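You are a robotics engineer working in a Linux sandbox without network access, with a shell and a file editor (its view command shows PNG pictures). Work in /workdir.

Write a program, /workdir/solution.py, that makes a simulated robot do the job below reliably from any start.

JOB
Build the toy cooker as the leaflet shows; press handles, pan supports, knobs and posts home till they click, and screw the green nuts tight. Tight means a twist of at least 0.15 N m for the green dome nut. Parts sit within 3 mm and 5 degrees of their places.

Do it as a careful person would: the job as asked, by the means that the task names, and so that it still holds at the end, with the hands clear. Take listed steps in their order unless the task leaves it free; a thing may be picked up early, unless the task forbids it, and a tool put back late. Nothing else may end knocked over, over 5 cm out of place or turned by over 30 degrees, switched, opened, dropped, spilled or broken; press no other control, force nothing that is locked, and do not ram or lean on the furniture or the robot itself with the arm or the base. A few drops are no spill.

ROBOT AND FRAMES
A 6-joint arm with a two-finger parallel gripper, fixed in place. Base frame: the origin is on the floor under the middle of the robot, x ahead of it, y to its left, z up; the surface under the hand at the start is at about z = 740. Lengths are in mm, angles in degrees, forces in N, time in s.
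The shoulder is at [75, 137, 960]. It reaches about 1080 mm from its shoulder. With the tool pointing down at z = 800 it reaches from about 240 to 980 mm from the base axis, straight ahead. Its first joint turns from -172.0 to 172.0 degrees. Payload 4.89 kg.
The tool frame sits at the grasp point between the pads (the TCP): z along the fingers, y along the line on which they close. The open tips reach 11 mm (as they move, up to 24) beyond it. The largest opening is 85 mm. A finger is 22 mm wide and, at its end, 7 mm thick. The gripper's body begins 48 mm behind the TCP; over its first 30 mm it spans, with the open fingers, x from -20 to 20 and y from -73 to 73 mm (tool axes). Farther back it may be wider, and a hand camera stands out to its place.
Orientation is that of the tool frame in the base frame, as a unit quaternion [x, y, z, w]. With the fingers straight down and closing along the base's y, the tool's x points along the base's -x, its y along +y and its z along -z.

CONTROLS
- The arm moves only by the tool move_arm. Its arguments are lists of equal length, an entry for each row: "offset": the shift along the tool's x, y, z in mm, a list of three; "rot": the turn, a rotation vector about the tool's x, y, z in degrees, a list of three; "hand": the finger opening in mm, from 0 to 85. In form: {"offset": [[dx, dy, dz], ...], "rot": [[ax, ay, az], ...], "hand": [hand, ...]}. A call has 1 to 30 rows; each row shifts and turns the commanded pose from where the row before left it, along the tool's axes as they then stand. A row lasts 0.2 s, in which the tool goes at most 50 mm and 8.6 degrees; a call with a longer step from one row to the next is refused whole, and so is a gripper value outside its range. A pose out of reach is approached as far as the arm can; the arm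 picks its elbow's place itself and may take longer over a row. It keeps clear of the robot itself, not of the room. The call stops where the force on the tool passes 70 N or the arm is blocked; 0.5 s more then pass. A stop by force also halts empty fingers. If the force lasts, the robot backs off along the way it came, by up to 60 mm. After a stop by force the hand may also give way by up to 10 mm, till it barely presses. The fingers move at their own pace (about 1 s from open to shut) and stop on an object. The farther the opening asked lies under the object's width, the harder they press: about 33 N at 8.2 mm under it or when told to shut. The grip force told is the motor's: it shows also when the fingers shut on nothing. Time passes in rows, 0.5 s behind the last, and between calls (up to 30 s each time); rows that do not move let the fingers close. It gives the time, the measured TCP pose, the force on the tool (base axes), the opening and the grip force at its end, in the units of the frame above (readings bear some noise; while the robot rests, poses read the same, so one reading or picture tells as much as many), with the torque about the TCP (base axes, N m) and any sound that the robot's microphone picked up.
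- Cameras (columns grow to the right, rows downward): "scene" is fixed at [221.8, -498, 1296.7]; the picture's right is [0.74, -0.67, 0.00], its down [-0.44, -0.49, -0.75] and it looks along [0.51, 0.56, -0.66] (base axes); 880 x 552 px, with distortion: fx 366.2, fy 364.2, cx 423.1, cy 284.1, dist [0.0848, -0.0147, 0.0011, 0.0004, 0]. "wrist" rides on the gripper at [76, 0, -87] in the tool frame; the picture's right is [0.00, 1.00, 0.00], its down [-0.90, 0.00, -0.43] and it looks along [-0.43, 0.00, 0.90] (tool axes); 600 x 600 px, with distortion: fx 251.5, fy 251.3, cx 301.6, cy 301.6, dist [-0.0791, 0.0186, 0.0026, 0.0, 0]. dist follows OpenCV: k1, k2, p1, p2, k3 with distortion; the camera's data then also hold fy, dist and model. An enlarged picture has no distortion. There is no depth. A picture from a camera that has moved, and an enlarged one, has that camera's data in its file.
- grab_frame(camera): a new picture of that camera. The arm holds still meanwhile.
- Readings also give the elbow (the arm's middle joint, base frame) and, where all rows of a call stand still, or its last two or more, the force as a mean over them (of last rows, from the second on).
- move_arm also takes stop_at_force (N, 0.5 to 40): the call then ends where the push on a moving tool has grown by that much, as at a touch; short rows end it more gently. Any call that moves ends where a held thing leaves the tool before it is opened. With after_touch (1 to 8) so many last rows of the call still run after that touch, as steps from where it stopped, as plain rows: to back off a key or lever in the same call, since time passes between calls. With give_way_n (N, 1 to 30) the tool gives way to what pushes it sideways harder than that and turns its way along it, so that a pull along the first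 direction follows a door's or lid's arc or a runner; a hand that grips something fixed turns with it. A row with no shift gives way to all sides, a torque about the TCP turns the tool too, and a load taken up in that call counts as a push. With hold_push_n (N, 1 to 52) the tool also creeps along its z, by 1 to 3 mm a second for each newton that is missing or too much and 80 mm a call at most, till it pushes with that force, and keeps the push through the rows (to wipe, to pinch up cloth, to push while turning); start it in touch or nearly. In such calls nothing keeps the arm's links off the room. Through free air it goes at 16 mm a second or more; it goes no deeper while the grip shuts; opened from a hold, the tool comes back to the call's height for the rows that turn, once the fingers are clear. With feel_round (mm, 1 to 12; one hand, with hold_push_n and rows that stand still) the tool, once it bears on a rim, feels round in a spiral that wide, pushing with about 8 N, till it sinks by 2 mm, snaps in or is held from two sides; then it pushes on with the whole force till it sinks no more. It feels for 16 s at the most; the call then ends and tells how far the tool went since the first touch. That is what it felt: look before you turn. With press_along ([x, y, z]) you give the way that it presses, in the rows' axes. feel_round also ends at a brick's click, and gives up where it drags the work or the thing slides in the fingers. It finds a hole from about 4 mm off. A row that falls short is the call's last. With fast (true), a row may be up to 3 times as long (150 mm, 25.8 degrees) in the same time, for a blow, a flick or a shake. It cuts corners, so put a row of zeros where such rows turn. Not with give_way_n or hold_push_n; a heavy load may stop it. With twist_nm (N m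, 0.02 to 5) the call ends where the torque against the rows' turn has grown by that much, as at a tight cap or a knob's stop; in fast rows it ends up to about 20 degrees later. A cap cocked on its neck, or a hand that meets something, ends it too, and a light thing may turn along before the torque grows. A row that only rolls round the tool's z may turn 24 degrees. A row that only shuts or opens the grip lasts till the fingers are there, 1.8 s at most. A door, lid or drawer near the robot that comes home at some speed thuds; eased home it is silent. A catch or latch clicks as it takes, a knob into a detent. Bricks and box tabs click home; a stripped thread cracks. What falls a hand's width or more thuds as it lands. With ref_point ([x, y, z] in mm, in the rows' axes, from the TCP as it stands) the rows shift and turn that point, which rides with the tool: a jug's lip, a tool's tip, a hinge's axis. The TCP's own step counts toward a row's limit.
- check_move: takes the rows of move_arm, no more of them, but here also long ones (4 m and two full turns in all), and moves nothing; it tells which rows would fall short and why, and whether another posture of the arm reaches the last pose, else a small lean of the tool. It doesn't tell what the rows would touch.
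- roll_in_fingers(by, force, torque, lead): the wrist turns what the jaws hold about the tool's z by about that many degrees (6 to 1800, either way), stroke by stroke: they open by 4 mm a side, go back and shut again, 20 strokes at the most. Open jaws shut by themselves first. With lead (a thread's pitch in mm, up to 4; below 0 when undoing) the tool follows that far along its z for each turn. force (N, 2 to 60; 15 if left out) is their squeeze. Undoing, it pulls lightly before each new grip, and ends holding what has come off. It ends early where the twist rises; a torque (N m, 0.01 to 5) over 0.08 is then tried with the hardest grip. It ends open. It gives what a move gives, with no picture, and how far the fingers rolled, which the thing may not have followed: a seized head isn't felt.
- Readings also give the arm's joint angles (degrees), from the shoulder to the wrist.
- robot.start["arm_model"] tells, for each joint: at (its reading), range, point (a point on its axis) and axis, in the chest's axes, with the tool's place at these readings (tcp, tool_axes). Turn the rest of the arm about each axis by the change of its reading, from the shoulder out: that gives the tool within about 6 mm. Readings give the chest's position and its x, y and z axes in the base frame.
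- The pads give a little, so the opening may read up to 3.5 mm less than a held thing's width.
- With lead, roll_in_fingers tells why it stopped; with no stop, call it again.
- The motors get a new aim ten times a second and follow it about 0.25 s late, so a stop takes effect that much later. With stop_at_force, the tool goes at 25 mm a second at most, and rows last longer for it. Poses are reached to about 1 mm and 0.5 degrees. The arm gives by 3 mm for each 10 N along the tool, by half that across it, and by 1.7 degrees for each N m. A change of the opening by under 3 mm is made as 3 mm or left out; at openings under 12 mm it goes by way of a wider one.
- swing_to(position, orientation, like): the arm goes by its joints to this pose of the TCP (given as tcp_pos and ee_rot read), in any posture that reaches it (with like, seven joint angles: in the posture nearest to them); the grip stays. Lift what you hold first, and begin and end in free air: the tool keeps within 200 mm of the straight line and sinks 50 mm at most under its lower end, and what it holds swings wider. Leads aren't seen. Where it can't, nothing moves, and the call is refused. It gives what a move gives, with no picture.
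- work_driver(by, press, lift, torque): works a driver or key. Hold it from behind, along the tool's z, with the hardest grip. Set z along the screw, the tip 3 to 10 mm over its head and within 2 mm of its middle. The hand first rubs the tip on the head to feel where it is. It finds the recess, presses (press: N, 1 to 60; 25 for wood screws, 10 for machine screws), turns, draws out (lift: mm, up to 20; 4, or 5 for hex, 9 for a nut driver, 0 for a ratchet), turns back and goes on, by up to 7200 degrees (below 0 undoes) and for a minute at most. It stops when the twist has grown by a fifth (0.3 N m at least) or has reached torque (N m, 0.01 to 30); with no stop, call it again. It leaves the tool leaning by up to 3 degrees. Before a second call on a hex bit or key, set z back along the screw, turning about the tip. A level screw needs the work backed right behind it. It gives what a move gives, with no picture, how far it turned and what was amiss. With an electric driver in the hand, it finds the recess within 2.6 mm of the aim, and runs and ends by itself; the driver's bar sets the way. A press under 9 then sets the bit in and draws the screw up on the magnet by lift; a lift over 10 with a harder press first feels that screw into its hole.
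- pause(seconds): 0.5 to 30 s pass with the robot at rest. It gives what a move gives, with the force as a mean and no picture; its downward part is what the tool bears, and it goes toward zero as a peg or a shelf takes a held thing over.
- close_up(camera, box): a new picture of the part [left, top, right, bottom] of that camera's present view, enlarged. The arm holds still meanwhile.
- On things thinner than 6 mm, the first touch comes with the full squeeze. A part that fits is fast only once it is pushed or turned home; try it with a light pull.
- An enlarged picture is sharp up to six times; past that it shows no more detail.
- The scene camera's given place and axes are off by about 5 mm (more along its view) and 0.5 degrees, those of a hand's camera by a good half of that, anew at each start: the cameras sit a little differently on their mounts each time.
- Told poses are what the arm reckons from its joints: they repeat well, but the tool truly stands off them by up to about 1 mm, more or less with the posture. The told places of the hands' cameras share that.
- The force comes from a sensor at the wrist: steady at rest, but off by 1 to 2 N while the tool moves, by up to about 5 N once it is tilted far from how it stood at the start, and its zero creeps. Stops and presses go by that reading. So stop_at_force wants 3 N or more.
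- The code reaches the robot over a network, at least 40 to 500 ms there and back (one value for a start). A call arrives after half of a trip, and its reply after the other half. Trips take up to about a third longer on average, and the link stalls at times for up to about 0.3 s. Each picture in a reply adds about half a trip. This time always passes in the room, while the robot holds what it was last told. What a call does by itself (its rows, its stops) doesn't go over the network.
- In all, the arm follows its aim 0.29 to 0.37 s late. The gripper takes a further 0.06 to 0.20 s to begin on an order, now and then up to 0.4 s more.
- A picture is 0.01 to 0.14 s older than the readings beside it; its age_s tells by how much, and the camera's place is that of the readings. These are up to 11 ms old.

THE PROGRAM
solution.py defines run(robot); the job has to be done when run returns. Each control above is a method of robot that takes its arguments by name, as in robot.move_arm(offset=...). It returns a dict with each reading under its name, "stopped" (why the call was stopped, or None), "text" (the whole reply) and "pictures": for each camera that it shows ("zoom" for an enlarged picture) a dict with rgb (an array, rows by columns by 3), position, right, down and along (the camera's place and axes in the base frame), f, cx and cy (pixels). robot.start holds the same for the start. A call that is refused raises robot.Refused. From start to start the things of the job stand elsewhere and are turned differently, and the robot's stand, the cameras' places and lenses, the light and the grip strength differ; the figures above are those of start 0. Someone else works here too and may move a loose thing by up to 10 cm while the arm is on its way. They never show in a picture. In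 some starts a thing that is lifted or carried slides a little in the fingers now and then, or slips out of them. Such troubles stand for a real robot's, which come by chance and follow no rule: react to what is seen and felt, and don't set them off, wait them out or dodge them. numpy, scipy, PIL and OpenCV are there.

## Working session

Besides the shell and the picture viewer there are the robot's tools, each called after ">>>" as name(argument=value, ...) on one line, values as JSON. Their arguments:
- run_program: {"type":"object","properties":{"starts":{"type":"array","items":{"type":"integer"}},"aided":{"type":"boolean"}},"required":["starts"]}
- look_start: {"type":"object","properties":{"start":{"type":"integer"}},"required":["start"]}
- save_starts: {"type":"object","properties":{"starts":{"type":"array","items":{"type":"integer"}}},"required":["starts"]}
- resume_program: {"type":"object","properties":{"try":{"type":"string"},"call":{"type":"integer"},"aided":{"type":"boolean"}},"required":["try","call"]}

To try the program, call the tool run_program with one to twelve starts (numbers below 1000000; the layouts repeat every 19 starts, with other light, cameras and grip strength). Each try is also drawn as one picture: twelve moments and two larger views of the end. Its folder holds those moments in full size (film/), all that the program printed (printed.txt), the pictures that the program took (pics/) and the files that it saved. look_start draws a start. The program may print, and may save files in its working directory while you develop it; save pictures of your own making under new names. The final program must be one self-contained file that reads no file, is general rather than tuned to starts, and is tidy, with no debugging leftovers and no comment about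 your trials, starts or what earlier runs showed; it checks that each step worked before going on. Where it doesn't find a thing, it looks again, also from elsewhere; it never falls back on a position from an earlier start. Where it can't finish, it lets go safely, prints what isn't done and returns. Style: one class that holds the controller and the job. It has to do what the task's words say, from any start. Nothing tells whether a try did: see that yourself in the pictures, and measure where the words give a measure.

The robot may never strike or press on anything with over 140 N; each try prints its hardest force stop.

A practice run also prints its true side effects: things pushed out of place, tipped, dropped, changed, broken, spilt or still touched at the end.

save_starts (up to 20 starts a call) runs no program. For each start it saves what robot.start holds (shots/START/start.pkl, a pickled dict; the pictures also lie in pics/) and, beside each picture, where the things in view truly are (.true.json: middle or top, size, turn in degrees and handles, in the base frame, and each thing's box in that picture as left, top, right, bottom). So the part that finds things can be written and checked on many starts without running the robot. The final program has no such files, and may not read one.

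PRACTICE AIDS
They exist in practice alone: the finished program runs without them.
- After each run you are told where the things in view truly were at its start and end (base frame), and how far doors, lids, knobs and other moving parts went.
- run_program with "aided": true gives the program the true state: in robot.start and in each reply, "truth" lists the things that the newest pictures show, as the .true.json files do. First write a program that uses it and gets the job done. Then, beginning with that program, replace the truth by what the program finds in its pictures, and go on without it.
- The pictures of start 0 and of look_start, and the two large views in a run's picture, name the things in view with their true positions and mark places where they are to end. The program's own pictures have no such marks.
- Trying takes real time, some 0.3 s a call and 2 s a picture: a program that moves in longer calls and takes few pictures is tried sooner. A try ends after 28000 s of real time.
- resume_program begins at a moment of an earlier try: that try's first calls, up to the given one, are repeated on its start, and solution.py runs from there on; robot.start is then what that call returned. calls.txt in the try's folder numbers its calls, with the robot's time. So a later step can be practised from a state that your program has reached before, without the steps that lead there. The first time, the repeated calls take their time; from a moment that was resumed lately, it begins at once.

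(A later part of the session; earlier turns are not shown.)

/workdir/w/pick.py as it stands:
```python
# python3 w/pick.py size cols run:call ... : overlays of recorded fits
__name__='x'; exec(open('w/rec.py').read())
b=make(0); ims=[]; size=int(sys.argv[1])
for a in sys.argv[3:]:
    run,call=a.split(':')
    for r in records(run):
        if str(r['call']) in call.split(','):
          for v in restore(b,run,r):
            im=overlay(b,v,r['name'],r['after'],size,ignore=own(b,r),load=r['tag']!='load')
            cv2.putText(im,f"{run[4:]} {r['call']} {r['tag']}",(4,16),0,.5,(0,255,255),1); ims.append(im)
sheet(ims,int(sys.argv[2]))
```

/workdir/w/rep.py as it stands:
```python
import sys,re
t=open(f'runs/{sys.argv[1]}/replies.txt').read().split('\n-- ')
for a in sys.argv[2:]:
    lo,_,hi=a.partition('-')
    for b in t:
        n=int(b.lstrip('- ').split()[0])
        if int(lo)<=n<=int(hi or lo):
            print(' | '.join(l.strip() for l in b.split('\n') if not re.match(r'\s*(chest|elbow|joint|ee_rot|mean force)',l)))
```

```bash
cd /workdir; grep -n -i -E "passed|70 N|blocked|leant|backed" runs/020_start73/replies.txt | cut -c1-420 | head; echo; sed -n '/===== 10/,/===== 12/p' runs/020_start62/log.txt | grep -v shows | cut -c1-190
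```

```text
1967:stops so far: 1, the hardest at 70 N
1968:stopped in row 11: the force on the tool passed its limit at 70 N (the readings are from after the stop); the commanded pose is now the measured one
1983:stops so far: 2, the hardest at 70 N
1984:stopped in row 4: the force on the tool passed its limit at 70 N (the readings are from after the stop); the commanded pose is now the measured one
1999:stops so far: 2, the hardest at 70 N
2014:stops so far: 2, the hardest at 70 N
2029:stops so far: 2, the hardest at 70 N
2045:stops so far: 2, the hardest at 70 N
2060:stops so far: 2, the hardest at 70 N
2076:stops so far: 2, the hardest at 70 N

[278 642] ===== 10 post
[281 648] look post [-0.26 -0.94  0.    0.    0.    0.73] share 0.90 224 238
[285 657] grip post lean 0 skew 0 off [ 0.55  0.   -2.33] width 20.0 force 23.7 [0.2, 0.6, -0.8]
[289 668] load post [ 0.4  0.3  1.4  0.  -0.8 -0. ] 0.84 105 143
[289 668] load post [-1.6  0.3  3.8  0.1  0.9  0. ] 0.85 116 146
[290 668] body [ 0.02  0.41 -0.    0.    0.   -0.07] share 0.99
[291 671] above off [ 0.23  0.22 18.2   0.26 -0.05  0.07] F [0.1, 0.3, -1.0] M [-0.06, 0.02, 0.01] w 20.0 clicks 6 
[292 674] down off [-0.08  0.16  1.1   0.15 -0.03  0.07] F [0.2, -0.2, 0.0] M [0.11, -0.09, 0.02] w 20.0 clicks 6 stopped in row 9: the force on
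[293 676] pressed off [-0.18 -0.13 -0.3   0.15 -0.03  0.07] F [-2.5, 1.0, 13.1] M [0.07, 0.08, 0.0] w 20.0 clicks 7 
[297 682] sits post [0.73 0.05 0.52] share 0.96 267 275
[297 682] ===== 11 post
[300 690] look post [-0.12 -0.96  0.    0.    0.    0.51] share 0.91 221 235
[304 699] grip post lean 0 skew 0 off [ 0.74 -0.    0.18] width 20.0 force 24.6 [-0.3, 0.1, -0.8]
[308 708] load post [0.1 0.2 0.4 0.1 0.1 0. ] 0.25 18 152
[308 708] load post [-0.2  0.2  9.8  0.2  3.3 -0.1] 0.47 47 155
[309 708] body [-0.12 -0.23 -0.15  0.    0.    0.03] share 0.96
[312 714] above off [-0.48 -0.26 18.59 -0.22  0.12 -0.01] F [-1.0, -0.3, -1.7] M [-0.06, 0.03, 0.02] w 20.0 clicks 7 
[313 716] down off [-0.8  -0.1  11.6  -0.18  0.34 -0.01] F [-0.6, 0.0, -1.1] M [-0.05, -0.09, 0.0] w 20.0 clicks 7 stopped in row 5: the force on
[314 718] pushed off [-1.65 -0.14 10.2  -0.18  0.34 -0.01] F [1.0, 1.9, 7.0] M [-0.02, 0.02, 0.0] w 20.0 clicks 8 
[315 722] felt off [-1.49 -0.04  9.99  0.09 -0.17  0.21] F [-0.2, -0.9, -0.5] M [0.07, -0.05, -0.01] w 20.0 clicks 8 stopped in row 4: it sank and 
[316 723] SETBACK the post did not go into its seat
[318 725] load post [ 0.1  0.3 -0.  -0.3  0.3  0.1] 0.03 -54 174
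[318 725] load post [-2.2  0.8  8.5 -0.5 -2.3  0.2] 0.39 29 165
[319 725] body [-0.03  0.12 -0.03  0.    0.    0.01] share 0.04
[322 730] SETBACK the post slipped out of the fingers
[336 757] locate body [0.56, 0.18] [([667.2, -24.0], 17.3, 0.12, -1334), ([672.1, -0.2], 27.4, 0.71, 1149), ([672.1, -0.2], -152.7, 0.42, -702)]
[336 757] locate leaflet [0.87, 0.35] [([892.6, 99.2], -7.4, 0.64, 267), ([892.7, 99.2], -7.4, 0.63, 265)]
[336 757] locate block [0.63, 0.23] [([653.0, -257.1], 4.3, 0.98, 530), ([653.0, -256.7], -175.7, 0.61, 15), ([652.8, -257.1], 4.3, 0.97, 528)]
[336 757] seek post [(0.66, [752.0, 130.0, 800.0]), (0.5, [770.0, 95.0, 872.0]), (0.47, [834.0, 52.0, 740.0]), (0.38, [808.0, 74.0, 811.0]), (0.22, [782.0, 638.0, 740.0]), (0.21, [782.0, 106
[346 779] examine post [(0.57, 132, 1.0), (0.91, 436, 1.0), (0.38, -32, 1.0), (0.34, -87, 1.0), (0.29, -140, 1.0), (0.33, -101, 1.0), (0.34, -138, 1.0), (0.03, -632, 0.03), (0.02, -634, 0.06
[346 779] found post [754.22 130.05 799.77] rest 0 tilt 0.2 z 59.0 share 0.78 body True
[351 792] top press 20 -2.0682727505587764 [-5.3, -0.2, 20.6] 0
[352 794] top press 35 -2.168272750558799 [-8.8, 0.1, 36.4] 0
[353 796] top press 50 -2.268272750558822 [-12.0, 0.1, 49.9] 0
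[355 799] ===== 12 panel
```

View /workdir/runs/020_start62/film.png

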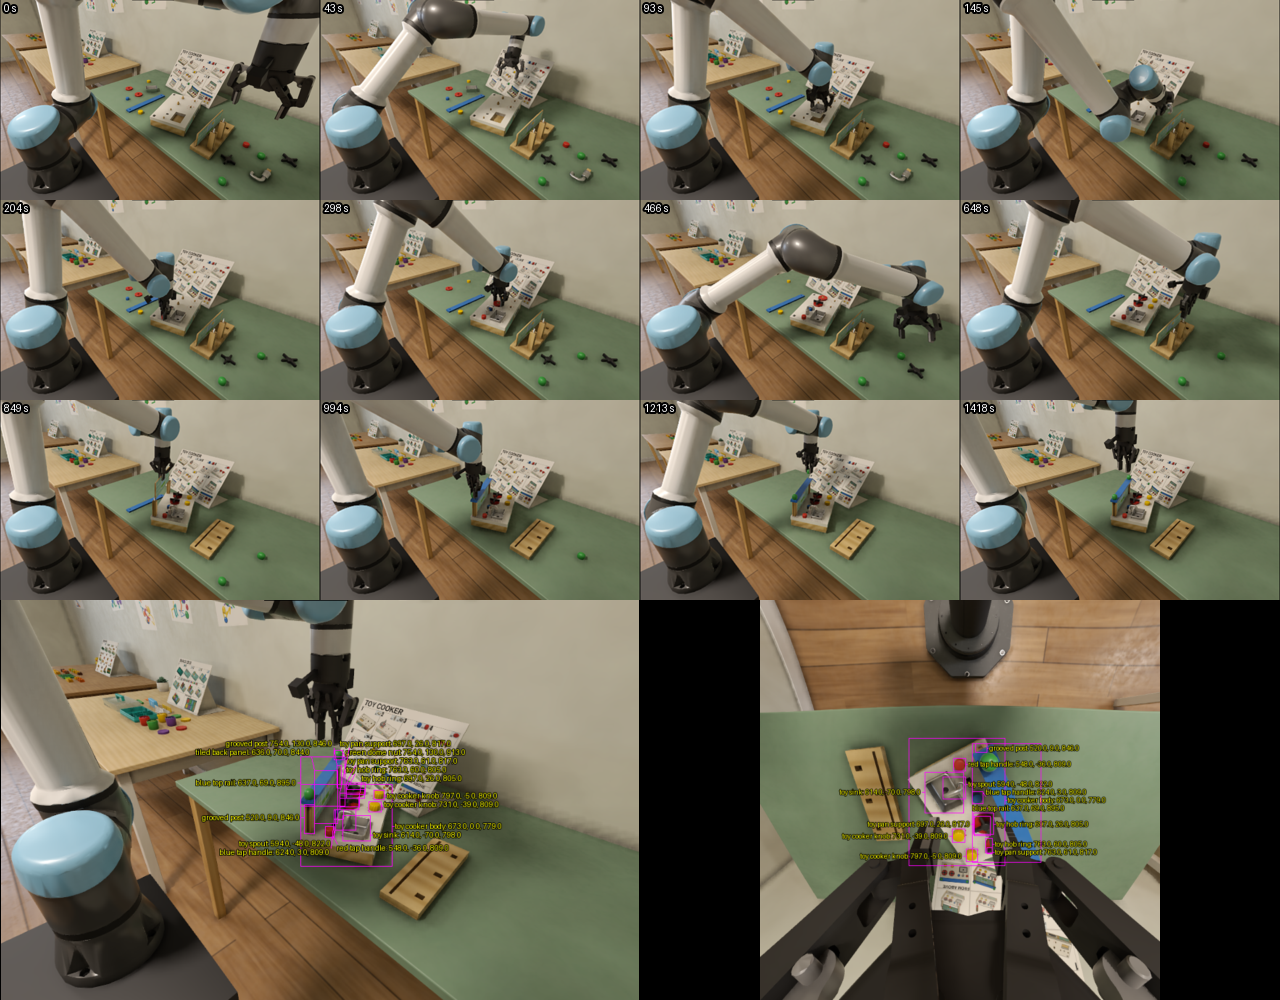

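```bash
cd /workdir && grep -E "^\[[0-9 ]+\] (body|load post)" runs/020_start62/log.txt | tail -12 | cut -c1-100; python3 w/pick.py 450 3 020_start62:308,319,`grep -E "^\[[0-9 ]+\] body" runs/020_start62/log.txt | tail -4 | head -2 | sed 's/\[\([0-9]*\).*/\1/' | tr '\n' ','`0; python3 w/rep.py 020_start62 313-322 | cut -c1-330; python3 w/rep.py 020_start73 1-200 | grep -B3 -A2 "passed its limit" | cut -c1-330
```

```text
[290 668] body [ 0.02  0.41 -0.    0.    0.   -0.07] share 0.99
[308 708] load post [0.1 0.2 0.4 0.1 0.1 0. ] 0.25 18 152
[308 708] load post [-0.2  0.2  9.8  0.2  3.3 -0.1] 0.47 47 155
[309 708] body [-0.12 -0.23 -0.15  0.    0.    0.03] share 0.96
[318 725] load post [ 0.1  0.3 -0.  -0.3  0.3  0.1] 0.03 -54 174
[318 725] load post [-2.2  0.8  8.5 -0.5 -2.3  0.2] 0.39 29 165
[319 725] body [-0.03  0.12 -0.03  0.    0.    0.01] share 0.04
[367 824] body [ 0.8   0.02 -0.08  0.    0.    0.03] share 0.81
[408 910] body [-0.04  0.05 -0.05  0.    0.   -0.01] share 0.90
[438 968] body [-0.12  0.43 -0.03  0.    0.   -0.02] share 0.24
[447 986] body [0.16 0.42 0.01 0.   0.   0.01] share 0.41
[482 1215] body [-0.2  -0.86  0.47  0.    0.   -0.06] share 0.92
313 move_arm {'offset': [1.3, -0.1, 22.0], 'rot': 10, 'hand': 10.0, 'stop_at_force': 4} | time: 715.7 | tcp_pos: [766.6, 88.9, 901.2] | wrist_force: [-0.6, 0.0, -1.1] | wrist_torque: [-0.05, -0.09, 0.0] | grip_width: 20.0 | gripper_force: 25.2 | stopped in row 5: the force on the tool changed by as much as was asked; the command
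314 move_arm {'offset': [0.0, 0.0, 0.0], 'rot': 6, 'hand': 10.0, 'hold_push_n': 8, 'press_along': [0.0637, -0.0061, 0.9979]} | time: 717.7 | tcp_pos: [767.4, 89.2, 899.8] | wrist_force: [1.0, 1.9, 7.0] | wrist_torque: [-0.02, 0.02, 0.0] | grip_width: 20.0 | gripper_force: 25.7 | heard: snap
315 move_arm {'offset': [0.0, 0.0, 0.0], 'rot': 4, 'hand': 10.0, 'hold_push_n': 10, 'press_along': [0.0637, -0.0061, 0.9979], 'feel_round': 3.5} | time: 721.5 | tcp_pos: [767.9, 89.7, 899.6] | wrist_force: [-0.2, -0.9, -0.5] | wrist_torque: [0.07, -0.05, -0.01] | grip_width: 20.0 | gripper_force: 25.0 | the tool went since the f
316 move_arm {'offset': [-1.6, 0.0, -29.0], 'rot': 5, 'hand': 10.0} | time: 723.3 | tcp_pos: [767.2, 88.7, 925.2] | wrist_force: [-2.5, -2.0, -14.7] | wrist_torque: [0.0, 0.02, -0.08] | grip_width: 20.0 | gripper_force: 25.5
317 move_arm {'offset': [0.6, 0.6, -3.4], 'rot': 5, 'hand': 10.0} | time: 725.1 | tcp_pos: [766.0, 89.1, 929.1] | wrist_force: [-2.4, -2.0, -14.4] | wrist_torque: [0.07, 0.06, -0.13] | grip_width: 20.0 | gripper_force: 25.7
318 close_up {'camera': 'wrist', 'box': [210, 249, 406, 445]} | 2.96 times; it has an f, cx and cy of its own
319 grab_frame {'camera': 'wrist'} | taken
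320 move_arm {'offset': [-2.3, 0.1, -39.9], 'rot': 6, 'hand': 10.0} | time: 728.1 | tcp_pos: [765.7, 89.8, 970.4] | wrist_force: [-2.0, -1.4, -15.4] | wrist_torque: [0.16, 0.03, -0.2] | grip_width: 20.4 | gripper_force: 26.2
321 grab_frame {'camera': 'wrist'} | taken
322 move_arm {'offset': [0.3, -0.9, 1.8], 'rot': 13, 'hand': 10.0} | time: 730.4 | tcp_pos: [767.8, 90.0, 970.4] | wrist_force: [0.3, 0.2, -1.4] | wrist_torque: [-0.05, 0.04, 0.03] | grip_width: 10.0 | gripper_force: 0.2 | stopped in row 6: the held thing left the tool; the commanded pose is now the measured one
169 move_arm {'offset': [-0.3, -0.3, 0.2], 'rot': 3, 'hand': 46.0} | time: 366.2 | tcp_pos: [780.8, 33.4, 842.5] | wrist_force: [-0.5, 0.7, 0.2] | wrist_torque: [-0.09, -0.07, 0.0] | grip_width: 54.8 | gripper_force: 26.4
170 move_arm {'offset': [-0.4, 0.5, 0.0], 'rot': 3, 'hand': 46.0} | time: 367.6 | tcp_pos: [782.1, 34.1, 842.5] | wrist_force: [-0.7, 0.6, 0.1] | wrist_torque: [-0.09, -0.12, 0.01] | grip_width: 54.8 | gripper_force: 26.3
171 move_arm {'offset': [0.3, 0.0, 0.0], 'rot': 3, 'hand': 46.0} | time: 369.0 | tcp_pos: [781.4, 34.2, 842.5] | wrist_force: [-0.7, 0.6, 0.1] | wrist_torque: [-0.08, -0.1, 0.01] | grip_width: 54.8 | gripper_force: 26.3
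172 move_arm {'offset': [0.1, 0.1, 25.5], 'rot': 11, 'hand': 46.0, 'stop_at_force': 4} | time: 372.4 | tcp_pos: [781.0, 33.9, 820.4] | wrist_force: [3.3, 3.3, 0.1] | wrist_torque: [0.1, -0.25, -0.03] | grip_width: 54.8 | gripper_force: 26.6 | stops so far: 1, the hardest at 70 N | stopped in row 11: the force on the tool passed 
173 move_arm {'offset': [0.0, 0.0, 0.0], 'rot': 6, 'hand': 46.0, 'hold_push_n': 8, 'press_along': [0.0001, 0.002, 1.0]} | time: 373.7 | tcp_pos: [781.2, 34.8, 820.4] | wrist_force: [0.0, 0.5, 0.9] | wrist_torque: [-0.07, -0.02, -0.01] | grip_width: 54.8 | gripper_force: 26.5 | stops so far: 2, the hardest at 70 N | stopped in ro
174 move_arm {'offset': [0.0, 0.0, 0.0], 'rot': 5, 'hand': 46.0, 'hold_push_n': 2, 'press_along': [-0.0, -0.0, 1.0]} | time: 375.5 | tcp_pos: [780.9, 34.8, 820.3] | wrist_force: [-0.5, 0.6, 0.6] | wrist_torque: [-0.07, -0.07, 0.0] | grip_width: 54.8 | gripper_force: 26.8 | stops so far: 2, the hardest at 70 N
175 move_arm {'offset': [0.0, 0.0, 0.0], 'rot': 4, 'hand': 70.0} | time: 377.5 | tcp_pos: [781.2, 35.2, 819.5] | wrist_force: [-0.4, 0.3, 0.5] | wrist_torque: [-0.05, -0.07, -0.01] | grip_width: 70.5 | gripper_force: 0.0 | stops so far: 2, the hardest at 70 N
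```

View /workdir/w/a.png

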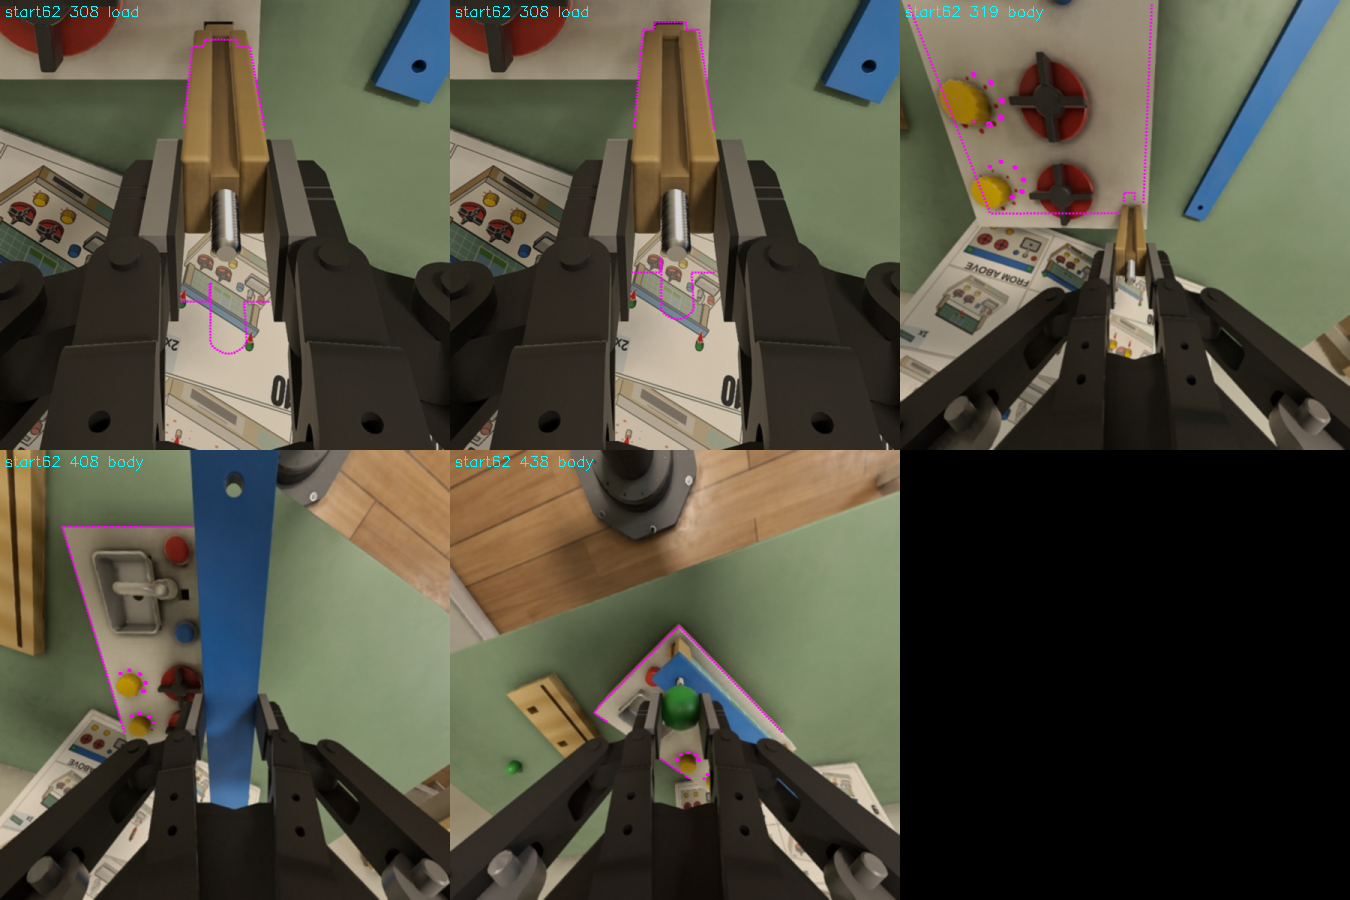

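```bash
cd /workdir && wc -l src/* && cat src/70_hands* src/80_job*
```

```text
    67 src/10_head.py
   274 src/20_shapes.py
   321 src/30_arm.py
   277 src/40_vision.py
   337 src/50_survey.py
   115 src/60_plan.py
   317 src/70_hands.py
    76 src/80_job.py
    34 src/dev_drop.py
    16 src/dev_nut.py
     4 src/dev_run.py
     6 src/dev_run1.py
    30 src/dev_run2.py
     6 src/dev_soft.py
    27 src/dev_survey.py
    49 src/dev_tail.py
  1956 total

    # ---------------------------------------------------------------------------------- looking

    def look_at(self, thing):
        """Takes a thing's place anew from close by. If it is not there, it is given up for lost."""
        view = self.close_view(carry(thing.pose, self.part_cloud(thing.name)), 18)
        shifts = np.r_[[0 * UP], lathe([(6, 0)], sides=6), lathe([(12, 0)], sides=2)]
        fit = max((self.fit([view], thing.name, shifted(thing.pose, shift), [4, 4, 0, 0, 0, 5],
                            (5, 2.5, 1.2, 0.8), [thing])
                   for shift in carry(pose(yaw=yaw_of(self.footing(thing))), shifts)),
                  key=lambda fit: fit.merit)
        self.debug("look", thing.name, untwist(inverse(self.footing(thing)) @ fit.pose @ inverse(thing.rest.pose)), "share %.2f" % fit.share, fit.worth, fit.points)
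        self.record("look", [view], thing.name, thing.pose, fit.pose)
        if fit.share > 0.35 or fit.share > 0.25 and apart(fit.pose, thing.pose)[0] < 3:
            thing.pose = fit.pose
        elif not thing.examined:
            self.give_up(thing, "is not where it was")
        thing.examined = False

    def give_up(self, thing, why):
        self.things, self.lost = self.others(thing), thing
        raise Setback(f"the {thing.name} {why}")

    def load_view(self):
        return self.close_view(carry(self.tool() @ self.held.pose, self.part_cloud(self.held.name)), 14)

    def fit_load(self, view, starts, spread, reaches=(5, 2.5, 1.2, 0.7)):
        """The best fit of the load, as a pose in the hand, from starts that are moved between
        the pads: level, along the fingers and swung."""
        held, tool = self.held, self.tool_in(view)
        lean = np.degrees(np.arctan2(-tool[2, 0], -tool[2, 2]))
        pads = tool @ pose(z=finger_tip(held.hold.width) - 6, pitch=lean)
        starts = [shifted(pads @ pose(x, pitch=swing) @ inverse(pads) @ tool @ held.pose, z * tool[:3, 2])
                  for x, z, swing in starts]
        fit = max((self.fit([view], held.name, T, spread, reaches, axes=pads) for T in starts),
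                  key=lambda fit: fit.merit)
        self.debug("load", held.name, untwist(inverse(pads) @ fit.pose @ inverse(tool @ held.pose) @ pads).round(1), round(fit.share, 2), fit.worth, fit.points)
        self.record("load", [view], held.name, tool @ held.pose, fit.pose)
        fit.pose = inverse(tool) @ fit.pose
        return fit

    def look_at_load(self):
        """Takes anew how the load lies in the fingers: about as it was or, if it clearly fits
        better so, slid or swung between the pads."""
        held, view = self.held, self.load_view()
        across, roll, pitch, yaw = (0.7, 3, 3, 3) if held.name == "spout" else (1.5, 0.7, 1.5, 1.5)
        swing = 4.0 if KINDS[held.name].span > 45 else 0.7
        fit = self.fit_load(view, [(0, 0, 0)], [across, 1, 1.5, roll, pitch, yaw], (3, 1.5, 0.7))
        slid = self.fit_load(view, [(0, z, 0) for z in (0, 5, 10, 15, -5, -10)]
                             + [(0, 3, 3 * swing), (0, 3, -3 * swing)],
                             [0 if held.name == "nut" else 2 * across, 1, 4, roll, swing, yaw])
        if slid.merit > fit.merit + 0.3 * fit.points:
            fit = slid
        if fit.share > 0.25:
            held.pose = fit.pose

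    def look_across(self):
        """Fits the load where its depth in the fingers is known."""
        return self.fit_load(self.load_view(), [(x, 0, 0) for x in (0, -5, 5)], [3, 1, 0, 0.7, 0, 1.5])

    def look_at_body(self):
        """Takes the body's place anew, as the hand's camera sees it from here; tells how much of
        its outline is where it should be."""
        body, view = self.find("body"), self.wide_view()
        fit = self.fit([view], "body", body.pose, [2, 2, 1, 0, 0, 0.7], (3, 1.5, 0.8), [body])
        self.debug("body", untwist(inverse(body.pose) @ fit.pose), "share %.2f" % fit.share)
        self.record("body", [view], "body", body.pose, fit.pose)
        if fit.share > 0.25:
            self.shift(body, fit.pose)
        return fit.share

    def follow_body(self):
        """Finds the body again from higher up, with the load in hand."""
        body, start, views = self.find("body"), self.aim, []
        for yaw in (0, 70, -70):
            T = pose(*start[:3, 3], yaw=yaw) @ shifted(start, -start[:3, 3])
            T = self.raised(T, max(start[2, 3] + 40, body.pose[2, 3] + 150))
            if self.clearance(T, self.opening, load=True) > 10:
                self.travel(T)
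                views.append(self.wide_view())
        if not self.locate(body, views or [self.wide_view()]):
            raise Setback("the body is not in sight")

    def sits(self, thing):
        """Whether pictures show a part in its seat. The panel has to be seen from the side."""
        what = KINDS[thing.name]
        views = (self.look_round(carry(thing.pose, what.middle), what.span) if thing.name == "panel"
                 else [self.close_view(carry(thing.pose, self.part_cloud(thing.name)), 10)])
        fit = self.fit(views, thing.name, thing.pose, [0.7, 0.7, 2, 2, 2, 2], (3, 1.5, 0.8), [thing])
        aside, height, angle = self.slip(thing, fit.pose)
        self.debug("sits", thing.name, np.array([aside, height, angle]), "share %.2f" % fit.share, fit.worth, fit.points)
        self.record("built", views, thing.name, thing.pose, fit.pose)
        seen = fit.worth > -0.25 * fit.points if thing.name == "panel" else fit.share > 0.3
        return seen and aside < 2.5 and height < (2.5 if thing.name == "nut" else 4) and angle < 4

    # --------------------------------------------------------------------------------- handling

    def take(self, thing, hold):
        """Picks a thing up and lifts it clear, unless a close look shows that there is no room."""
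        self.opening = hold.ajar
        self.travel(self.lookout(thing, self.footing(thing) @ hold.approach))
        self.look_at(thing)
        if self.room_to_take(thing, hold) < 0:
            return
        T = self.footing(thing) @ hold.approach
        back = self.lookout(thing, T)
        self.move(back, still=1)
        if self.move(T, stop_at_force=8):
            self.debug("stopped short", untwist(inverse(self.tool()) @ T))
            self.blocked.append(T)
            self.move(back)
            self.give_up(thing, "is in the fingers' way")
        self.trim(T, within=1.2)
        off = (inverse(self.tool()) @ T)[:3, 3] * [1, 0, 1]
        self.set_fingers(hold.width - 10)
        self.debug("grip", thing.name, "lean", hold.lean, "skew", hold.skew, "off", off, "width", self.now["grip_width"], "force", self.now["gripper_force"], self.now["wrist_force"])
        if not self.grips(hold) or self.now["grip_width"] > hold.width + 4:
            self.set_fingers(hold.ajar)
            self.move(back)
            self.give_up(thing, "did not come between the fingers as meant")
        self.things = self.others(thing)
        self.held = SimpleNamespace(name=thing.name, hold=hold, origin=thing,
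                                    pose=pose(*off) @ inverse(hold.pose) @ thing.rest.pose)
        self.move(shifted(self.aim, 30 * UP), stop_at_force=25)

    def let_go(self, thing):
        """Opens the fingers on the load, which from now on is this thing."""
        held, self.held = self.held, None
        self.things.append(thing)
        self.set_fingers(held.hold.ajar)
        self.aim = self.tool()

    def leave(self, thing):
        """Draws the open hand back from a thing, then up."""
        back = self.aim @ pose(z=-40)
        up = self.raised(back, max(back[2, 3], self.lookout(thing, self.aim)[2, 3]))
        self.send(self.line(self.aim, back, 15) + self.line(back, up, 25), still=3)

    def over(self, T, height):
        """The tool's pose that holds the load so high over the pose T."""
        return shifted(T, height * UP) @ inverse(self.held.pose)

    def height(self, T):
        return (self.tool() @ self.held.pose)[2, 3] - T[2, 3]

    def push(self, force, rows, **options):
        """Presses straight down."""
        down = -self.aim[2, :3]
        return self.send([], still=rows, hold_push_n=force, press_along=down.round(4).tolist(), **options)

    def lay_down(self, T, host=None):
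        """Lays the load down at the pose T."""
        self.travel(self.over(T, 25))
        self.look_at_load()
        if host:
            self.lower(self.over(T, 18))
            self.trim(self.over(T, 18))
        else:
            self.move(self.over(T, self.height(T)))
        self.move(shifted(self.aim, -(self.height(T) + 4) * UP), step=3, stop_at_force=4)
        self.debug("laid", self.height(T), self.now["stopped"], self.now["wrist_force"])
        thing = self.thing(self.held.name, T, host)
        self.let_go(thing)
        self.leave(thing)
        if self.footing(thing)[2, 2] < 0.9:
            self.things = self.others(thing)
            self.examine(thing.name, T)

    def hover(self, seat):
        """Brings the load over its seat and looks at both; gives the pose that it is to take."""
        held = self.held
        for tries in range(3):
            place, _ = self.best_seat(held.name, seat, held.pose, held.hold.ajar)
            if place is None:
                raise Setback(f"no room at the seat of the {held.name}")
            self.travel(self.over(self.find("body").pose @ place, KINDS[held.name].entry + 24))
            self.look_at_load()
            if self.look_at_body() > (0.25 if tries else 0.5):
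                return self.find("body").pose @ place
            self.follow_body()
        raise Setback("the body is not where it was")

    def gauge(self, T):
        """Sets the load down beside its way in: on the studs or, the panel, on the body. That
        presses it level and tells its depth in the fingers, which pictures leave open. Gives the
        fit of a picture that is taken afterwards."""
        held, entry = self.held, KINDS[self.held.name].entry
        if held.name == "panel":
            beside, level = shifted(T, -24 * self.find("body").pose[:3, 1]), 0.0
        else:
            beside, level = max((shifted(T, side * self.aim[:3, 1]) for side in (-7, 7)),
                                key=lambda S: self.clearance(self.over(S, entry), held.hold.ajar)), entry
        self.move(self.over(beside, max(self.height(T), entry + 12)))
        self.lower(self.over(beside, level + 22))
        if not self.move(self.over(beside, level - 14), step=4, stop_at_force=5):
            self.move(self.over(beside, entry + 24), step=10)
            raise Setback(f"the {held.name} met nothing beside its seat")
        self.push(6, 4)
        self.status("gauged", T)
        off = inverse(T) @ self.tool() @ held.pose
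        held.pose = inverse(self.tool()) @ T @ pose(*off[:2, 3], level, yaw_of(off))
        self.move(shifted(self.aim, (entry + 12 - level) * UP), step=20)
        fit = self.look_across()
        if fit.share > 0.3:
            held.pose = fit.pose
        return fit

    def enter_small(self, T):
        """Lowers a small part into its seat, feeling round if it bears on the rim. A nut only
        goes as far as the start of its thread."""
        nut, entry = self.held.name == "nut", KINDS[self.held.name].entry
        inside = 7.0 if nut else 4.5
        if nut:
            self.gauge(T)
        self.lower(self.over(T, entry + 4))
        self.trim(self.over(T, entry + 4))
        self.status("above", T)
        self.move(shifted(self.aim, -(entry + 7) * UP), step=3, stop_at_force=4)
        self.status("down", T)
        if self.height(T) > inside:
            self.push(8, 5)
            self.status("pushed", T)
        if inside < self.height(T) < entry + 6:
            if self.push(10, 3, feel_round=3.5) and nut:
                inside = entry
            self.status("felt", T)
        return self.height(T) < inside

    def enter_long(self, T):
        """Lowers a long part into its seat. It swings in the fingers if an end catches, so it is
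        looked at when just inside, and else lifted and tried a little to the side."""
        entry = KINDS[self.held.name].entry
        for nudge in NUDGES:
            before = self.gauge(T)
            above = shifted(T, T[:3, :2] @ nudge)
            self.lower(self.over(above, entry + 3))
            self.trim(self.over(above, entry + 3), lever=130)
            self.status("above", T)
            self.move(shifted(self.aim, -9 * UP), step=1.5, stop_at_force=4)
            self.status("down", T)
            after = self.look_across()
            level = after.share >= 0.5 * before.share and apart(after.pose, before.pose)[0] < 2.5
            if self.height(T) < entry - 4 and (level or before.share < 0.3):
                self.move(shifted(self.aim, -(self.height(T) + 3) * UP), step=4, stop_at_force=6)
                self.status("further", T)
                if self.height(T) < 3:
                    return True
            self.move(shifted(self.aim, (entry + 24 - self.height(T)) * UP), step=10)
            self.look_at_load()
        return False

    def put(self, seat):
        """Brings the load to its seat, sets it in and looks whether it sits."""
        name, what = self.held.name, KINDS[self.held.name]
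        T = self.hover(seat)
        clicks = self.clicks
        if not (self.enter_long(T) if what.span > 200 else self.enter_small(T)):
            self.move(shifted(self.aim, (what.entry + 24 - self.height(T)) * UP), step=10)
            raise Setback(f"the {name} did not go into its seat")
        self.push(14 if what.clicks else 4 if name == "nut" else 8, 5)
        self.status("pressed", T)
        self.push(2, 4)
        thing = self.thing(name, T, self.find("body"), seat)
        self.let_go(thing)
        if name != "nut":
            self.leave(thing)
            thing.clicked = self.clicks > clicks
            if not self.sits(thing):
                self.give_up(thing, "does not sit as it should")
        return thing

    def press_home(self, thing):
        """Presses on a part's top with the shut fingers till it clicks."""
        top = carry(thing.pose, KINDS[thing.name].corners)[:, 2].max()
        poses = [pose(*thing.pose[:2, 3], top + finger_tip(0), yaw_of(self.aim) + 180 + yaw) @ DOWN
                 for yaw in sorted(range(-180, 180, 30), key=abs)]
        T = max(poses, key=lambda T: min(self.clearance(T, 0, [thing], close=True), 10))
        self.set_fingers(0)
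        self.travel(shifted(T, 14 * UP))
        self.move(shifted(T, -3 * UP), step=3, stop_at_force=6)
        clicks = self.clicks
        for force in (20, 35, 50):
            if self.clicks == clicks:
                self.push(force, 5)
                self.debug("top press", force, self.tool()[2, 3] - T[2, 3], self.now["wrist_force"], self.clicks - clicks)
        self.push(2, 4)
        height = self.tool()[2, 3] - T[2, 3]
        self.move(shifted(self.aim, 40 * UP))
        if self.clicks == clicks and abs(height) > 2:
            self.give_up(thing, "did not click home")

    def screw(self, nut):
        """Screws a nut down on its stud till it is tight."""
        body, hold = self.find("body"), grip(2 * DOME[0][0], 6.5, 0)
        self.opening = hold.ajar
        home = nut.examined and self.slip(nut, body.pose @ nut.seat)[1] < 2
        if apart(self.aim, nut.pose)[0] > 45:
            place, _ = self.best_seat("nut", nut.seat, inverse(hold.pose), hold.ajar)
            if place is None:
                raise Setback("no room at the nut")
            self.travel(shifted(body.pose @ place @ hold.pose, 50 * UP))
            if self.look_at_body() < 0.25:
                raise Setback("the body is not where it was")
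        nut.pose = body.pose @ nut.seat
        T = pose(*nut.pose[:3, 3], yaw_of(self.aim) + 180) @ hold.pose
        for _ in range(6):
            self.lower(T)
            self.trim(T, within=0.7)
            self.call("roll_in_fingers", by=1800, force=20, torque=0.25, lead=1.0)
            self.aim = self.tool()
            self.debug("rolled", {k: v for k, v in self.now.items() if k in ("stopped", "tcp_pos", "grip_width")}, self.now["text"].split("fingers rolled")[-1][:22].split())
            if self.now["stopped"]:
                break
        tight = "torque asked" in (self.now["stopped"] or "")
        self.leave(nut)
        if not (tight and (home or self.sits(nut))):
            self.give_up(nut, "is not screwed home")

    # -------------------------------------------------------------------------------------- job

    def fetch(self, name, seat):
        """Gets a part into the hand, in a grip that serves for its seat."""
        for _ in range(7):
            loose = [t for t in self.things[::-1] if t.name == name and t.seat is None]
            if not loose:
                raise Setback(f"the {name} is not in sight")
            plan = next(filter(None, (self.plan(thing, seat) for thing in loose)), None)
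            if plan is None:
                break
            self.take(plan.thing, plan.hold)
            if self.held and plan.layby is None:
                return
            if self.held:
                self.lay_down(plan.layby)
        raise Setback(f"no way to take the {name} to its seat")

    def do_step(self, name, seat):
        """Gets a part fast in its seat, from wherever things stand."""
        if not self.surveyed:
            self.survey()
        if self.unsure and not self.held:
            self.take_stock()
        thing = next((t for t in self.things if t.seat is seat), None)
        if thing is None:
            if not self.held:
                self.fetch(name, seat)
            thing = self.put(seat)
        if name == "nut":
            self.screw(thing)
        elif KINDS[name].clicks and not thing.clicked:
            self.press_home(thing)

    def recover(self, keep):
        """Gets the hand free after a setback. A load is kept, or put back where it was taken."""
        self.aim, self.unsure = self.tool(), True
        if self.held and not keep:
            self.lay_down(self.held.origin.pose, self.held.origin.host)
        if not self.held:
            self.set_fingers(max(self.opening, 24))
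            self.move(self.raised(self.aim, max(self.aim[2, 3], self.table_z + 200)), step=20)

    def persist(self, name, seat, tries=8):
        """Keeps at a step through setbacks; tells whether it got done."""
        for left in reversed(range(tries)):
            try:
                self.do_step(name, seat)
                return True
            except (Setback, self.robot.Refused) as trouble:
                print(f"Setback at the {name}: {trouble}")
                self.debug("SETBACK", trouble)
                self.checkpoint()
            with contextlib.suppress(Setback, self.robot.Refused):
                self.recover(keep=left and (left % 2 or name in ("post", "panel")))
        return False

    def withdraw(self):
        """Sets down whatever is still in the hand, and takes the hand clear."""
        with contextlib.suppress(Setback, self.robot.Refused):
            if self.held:
                self.move(shifted(self.aim, (self.table_z - self.aim[2, 3]) * UP), stop_at_force=4)
                thing = self.thing(self.held.name, self.tool() @ self.held.pose)
                self.let_go(thing)
                self.leave(thing)
            self.travel(pose(540, -30, self.table_z + 330) @ DOWN)

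    def build(self):
        for step, (name, seat) in enumerate(STEPS):
            self.debug("=====", step, name)
            if not self.persist(name, seat):
                print("Not done:", ", ".join(part for part, _ in STEPS[step:]))
                break
            self.checkpoint()
        self.withdraw()
```

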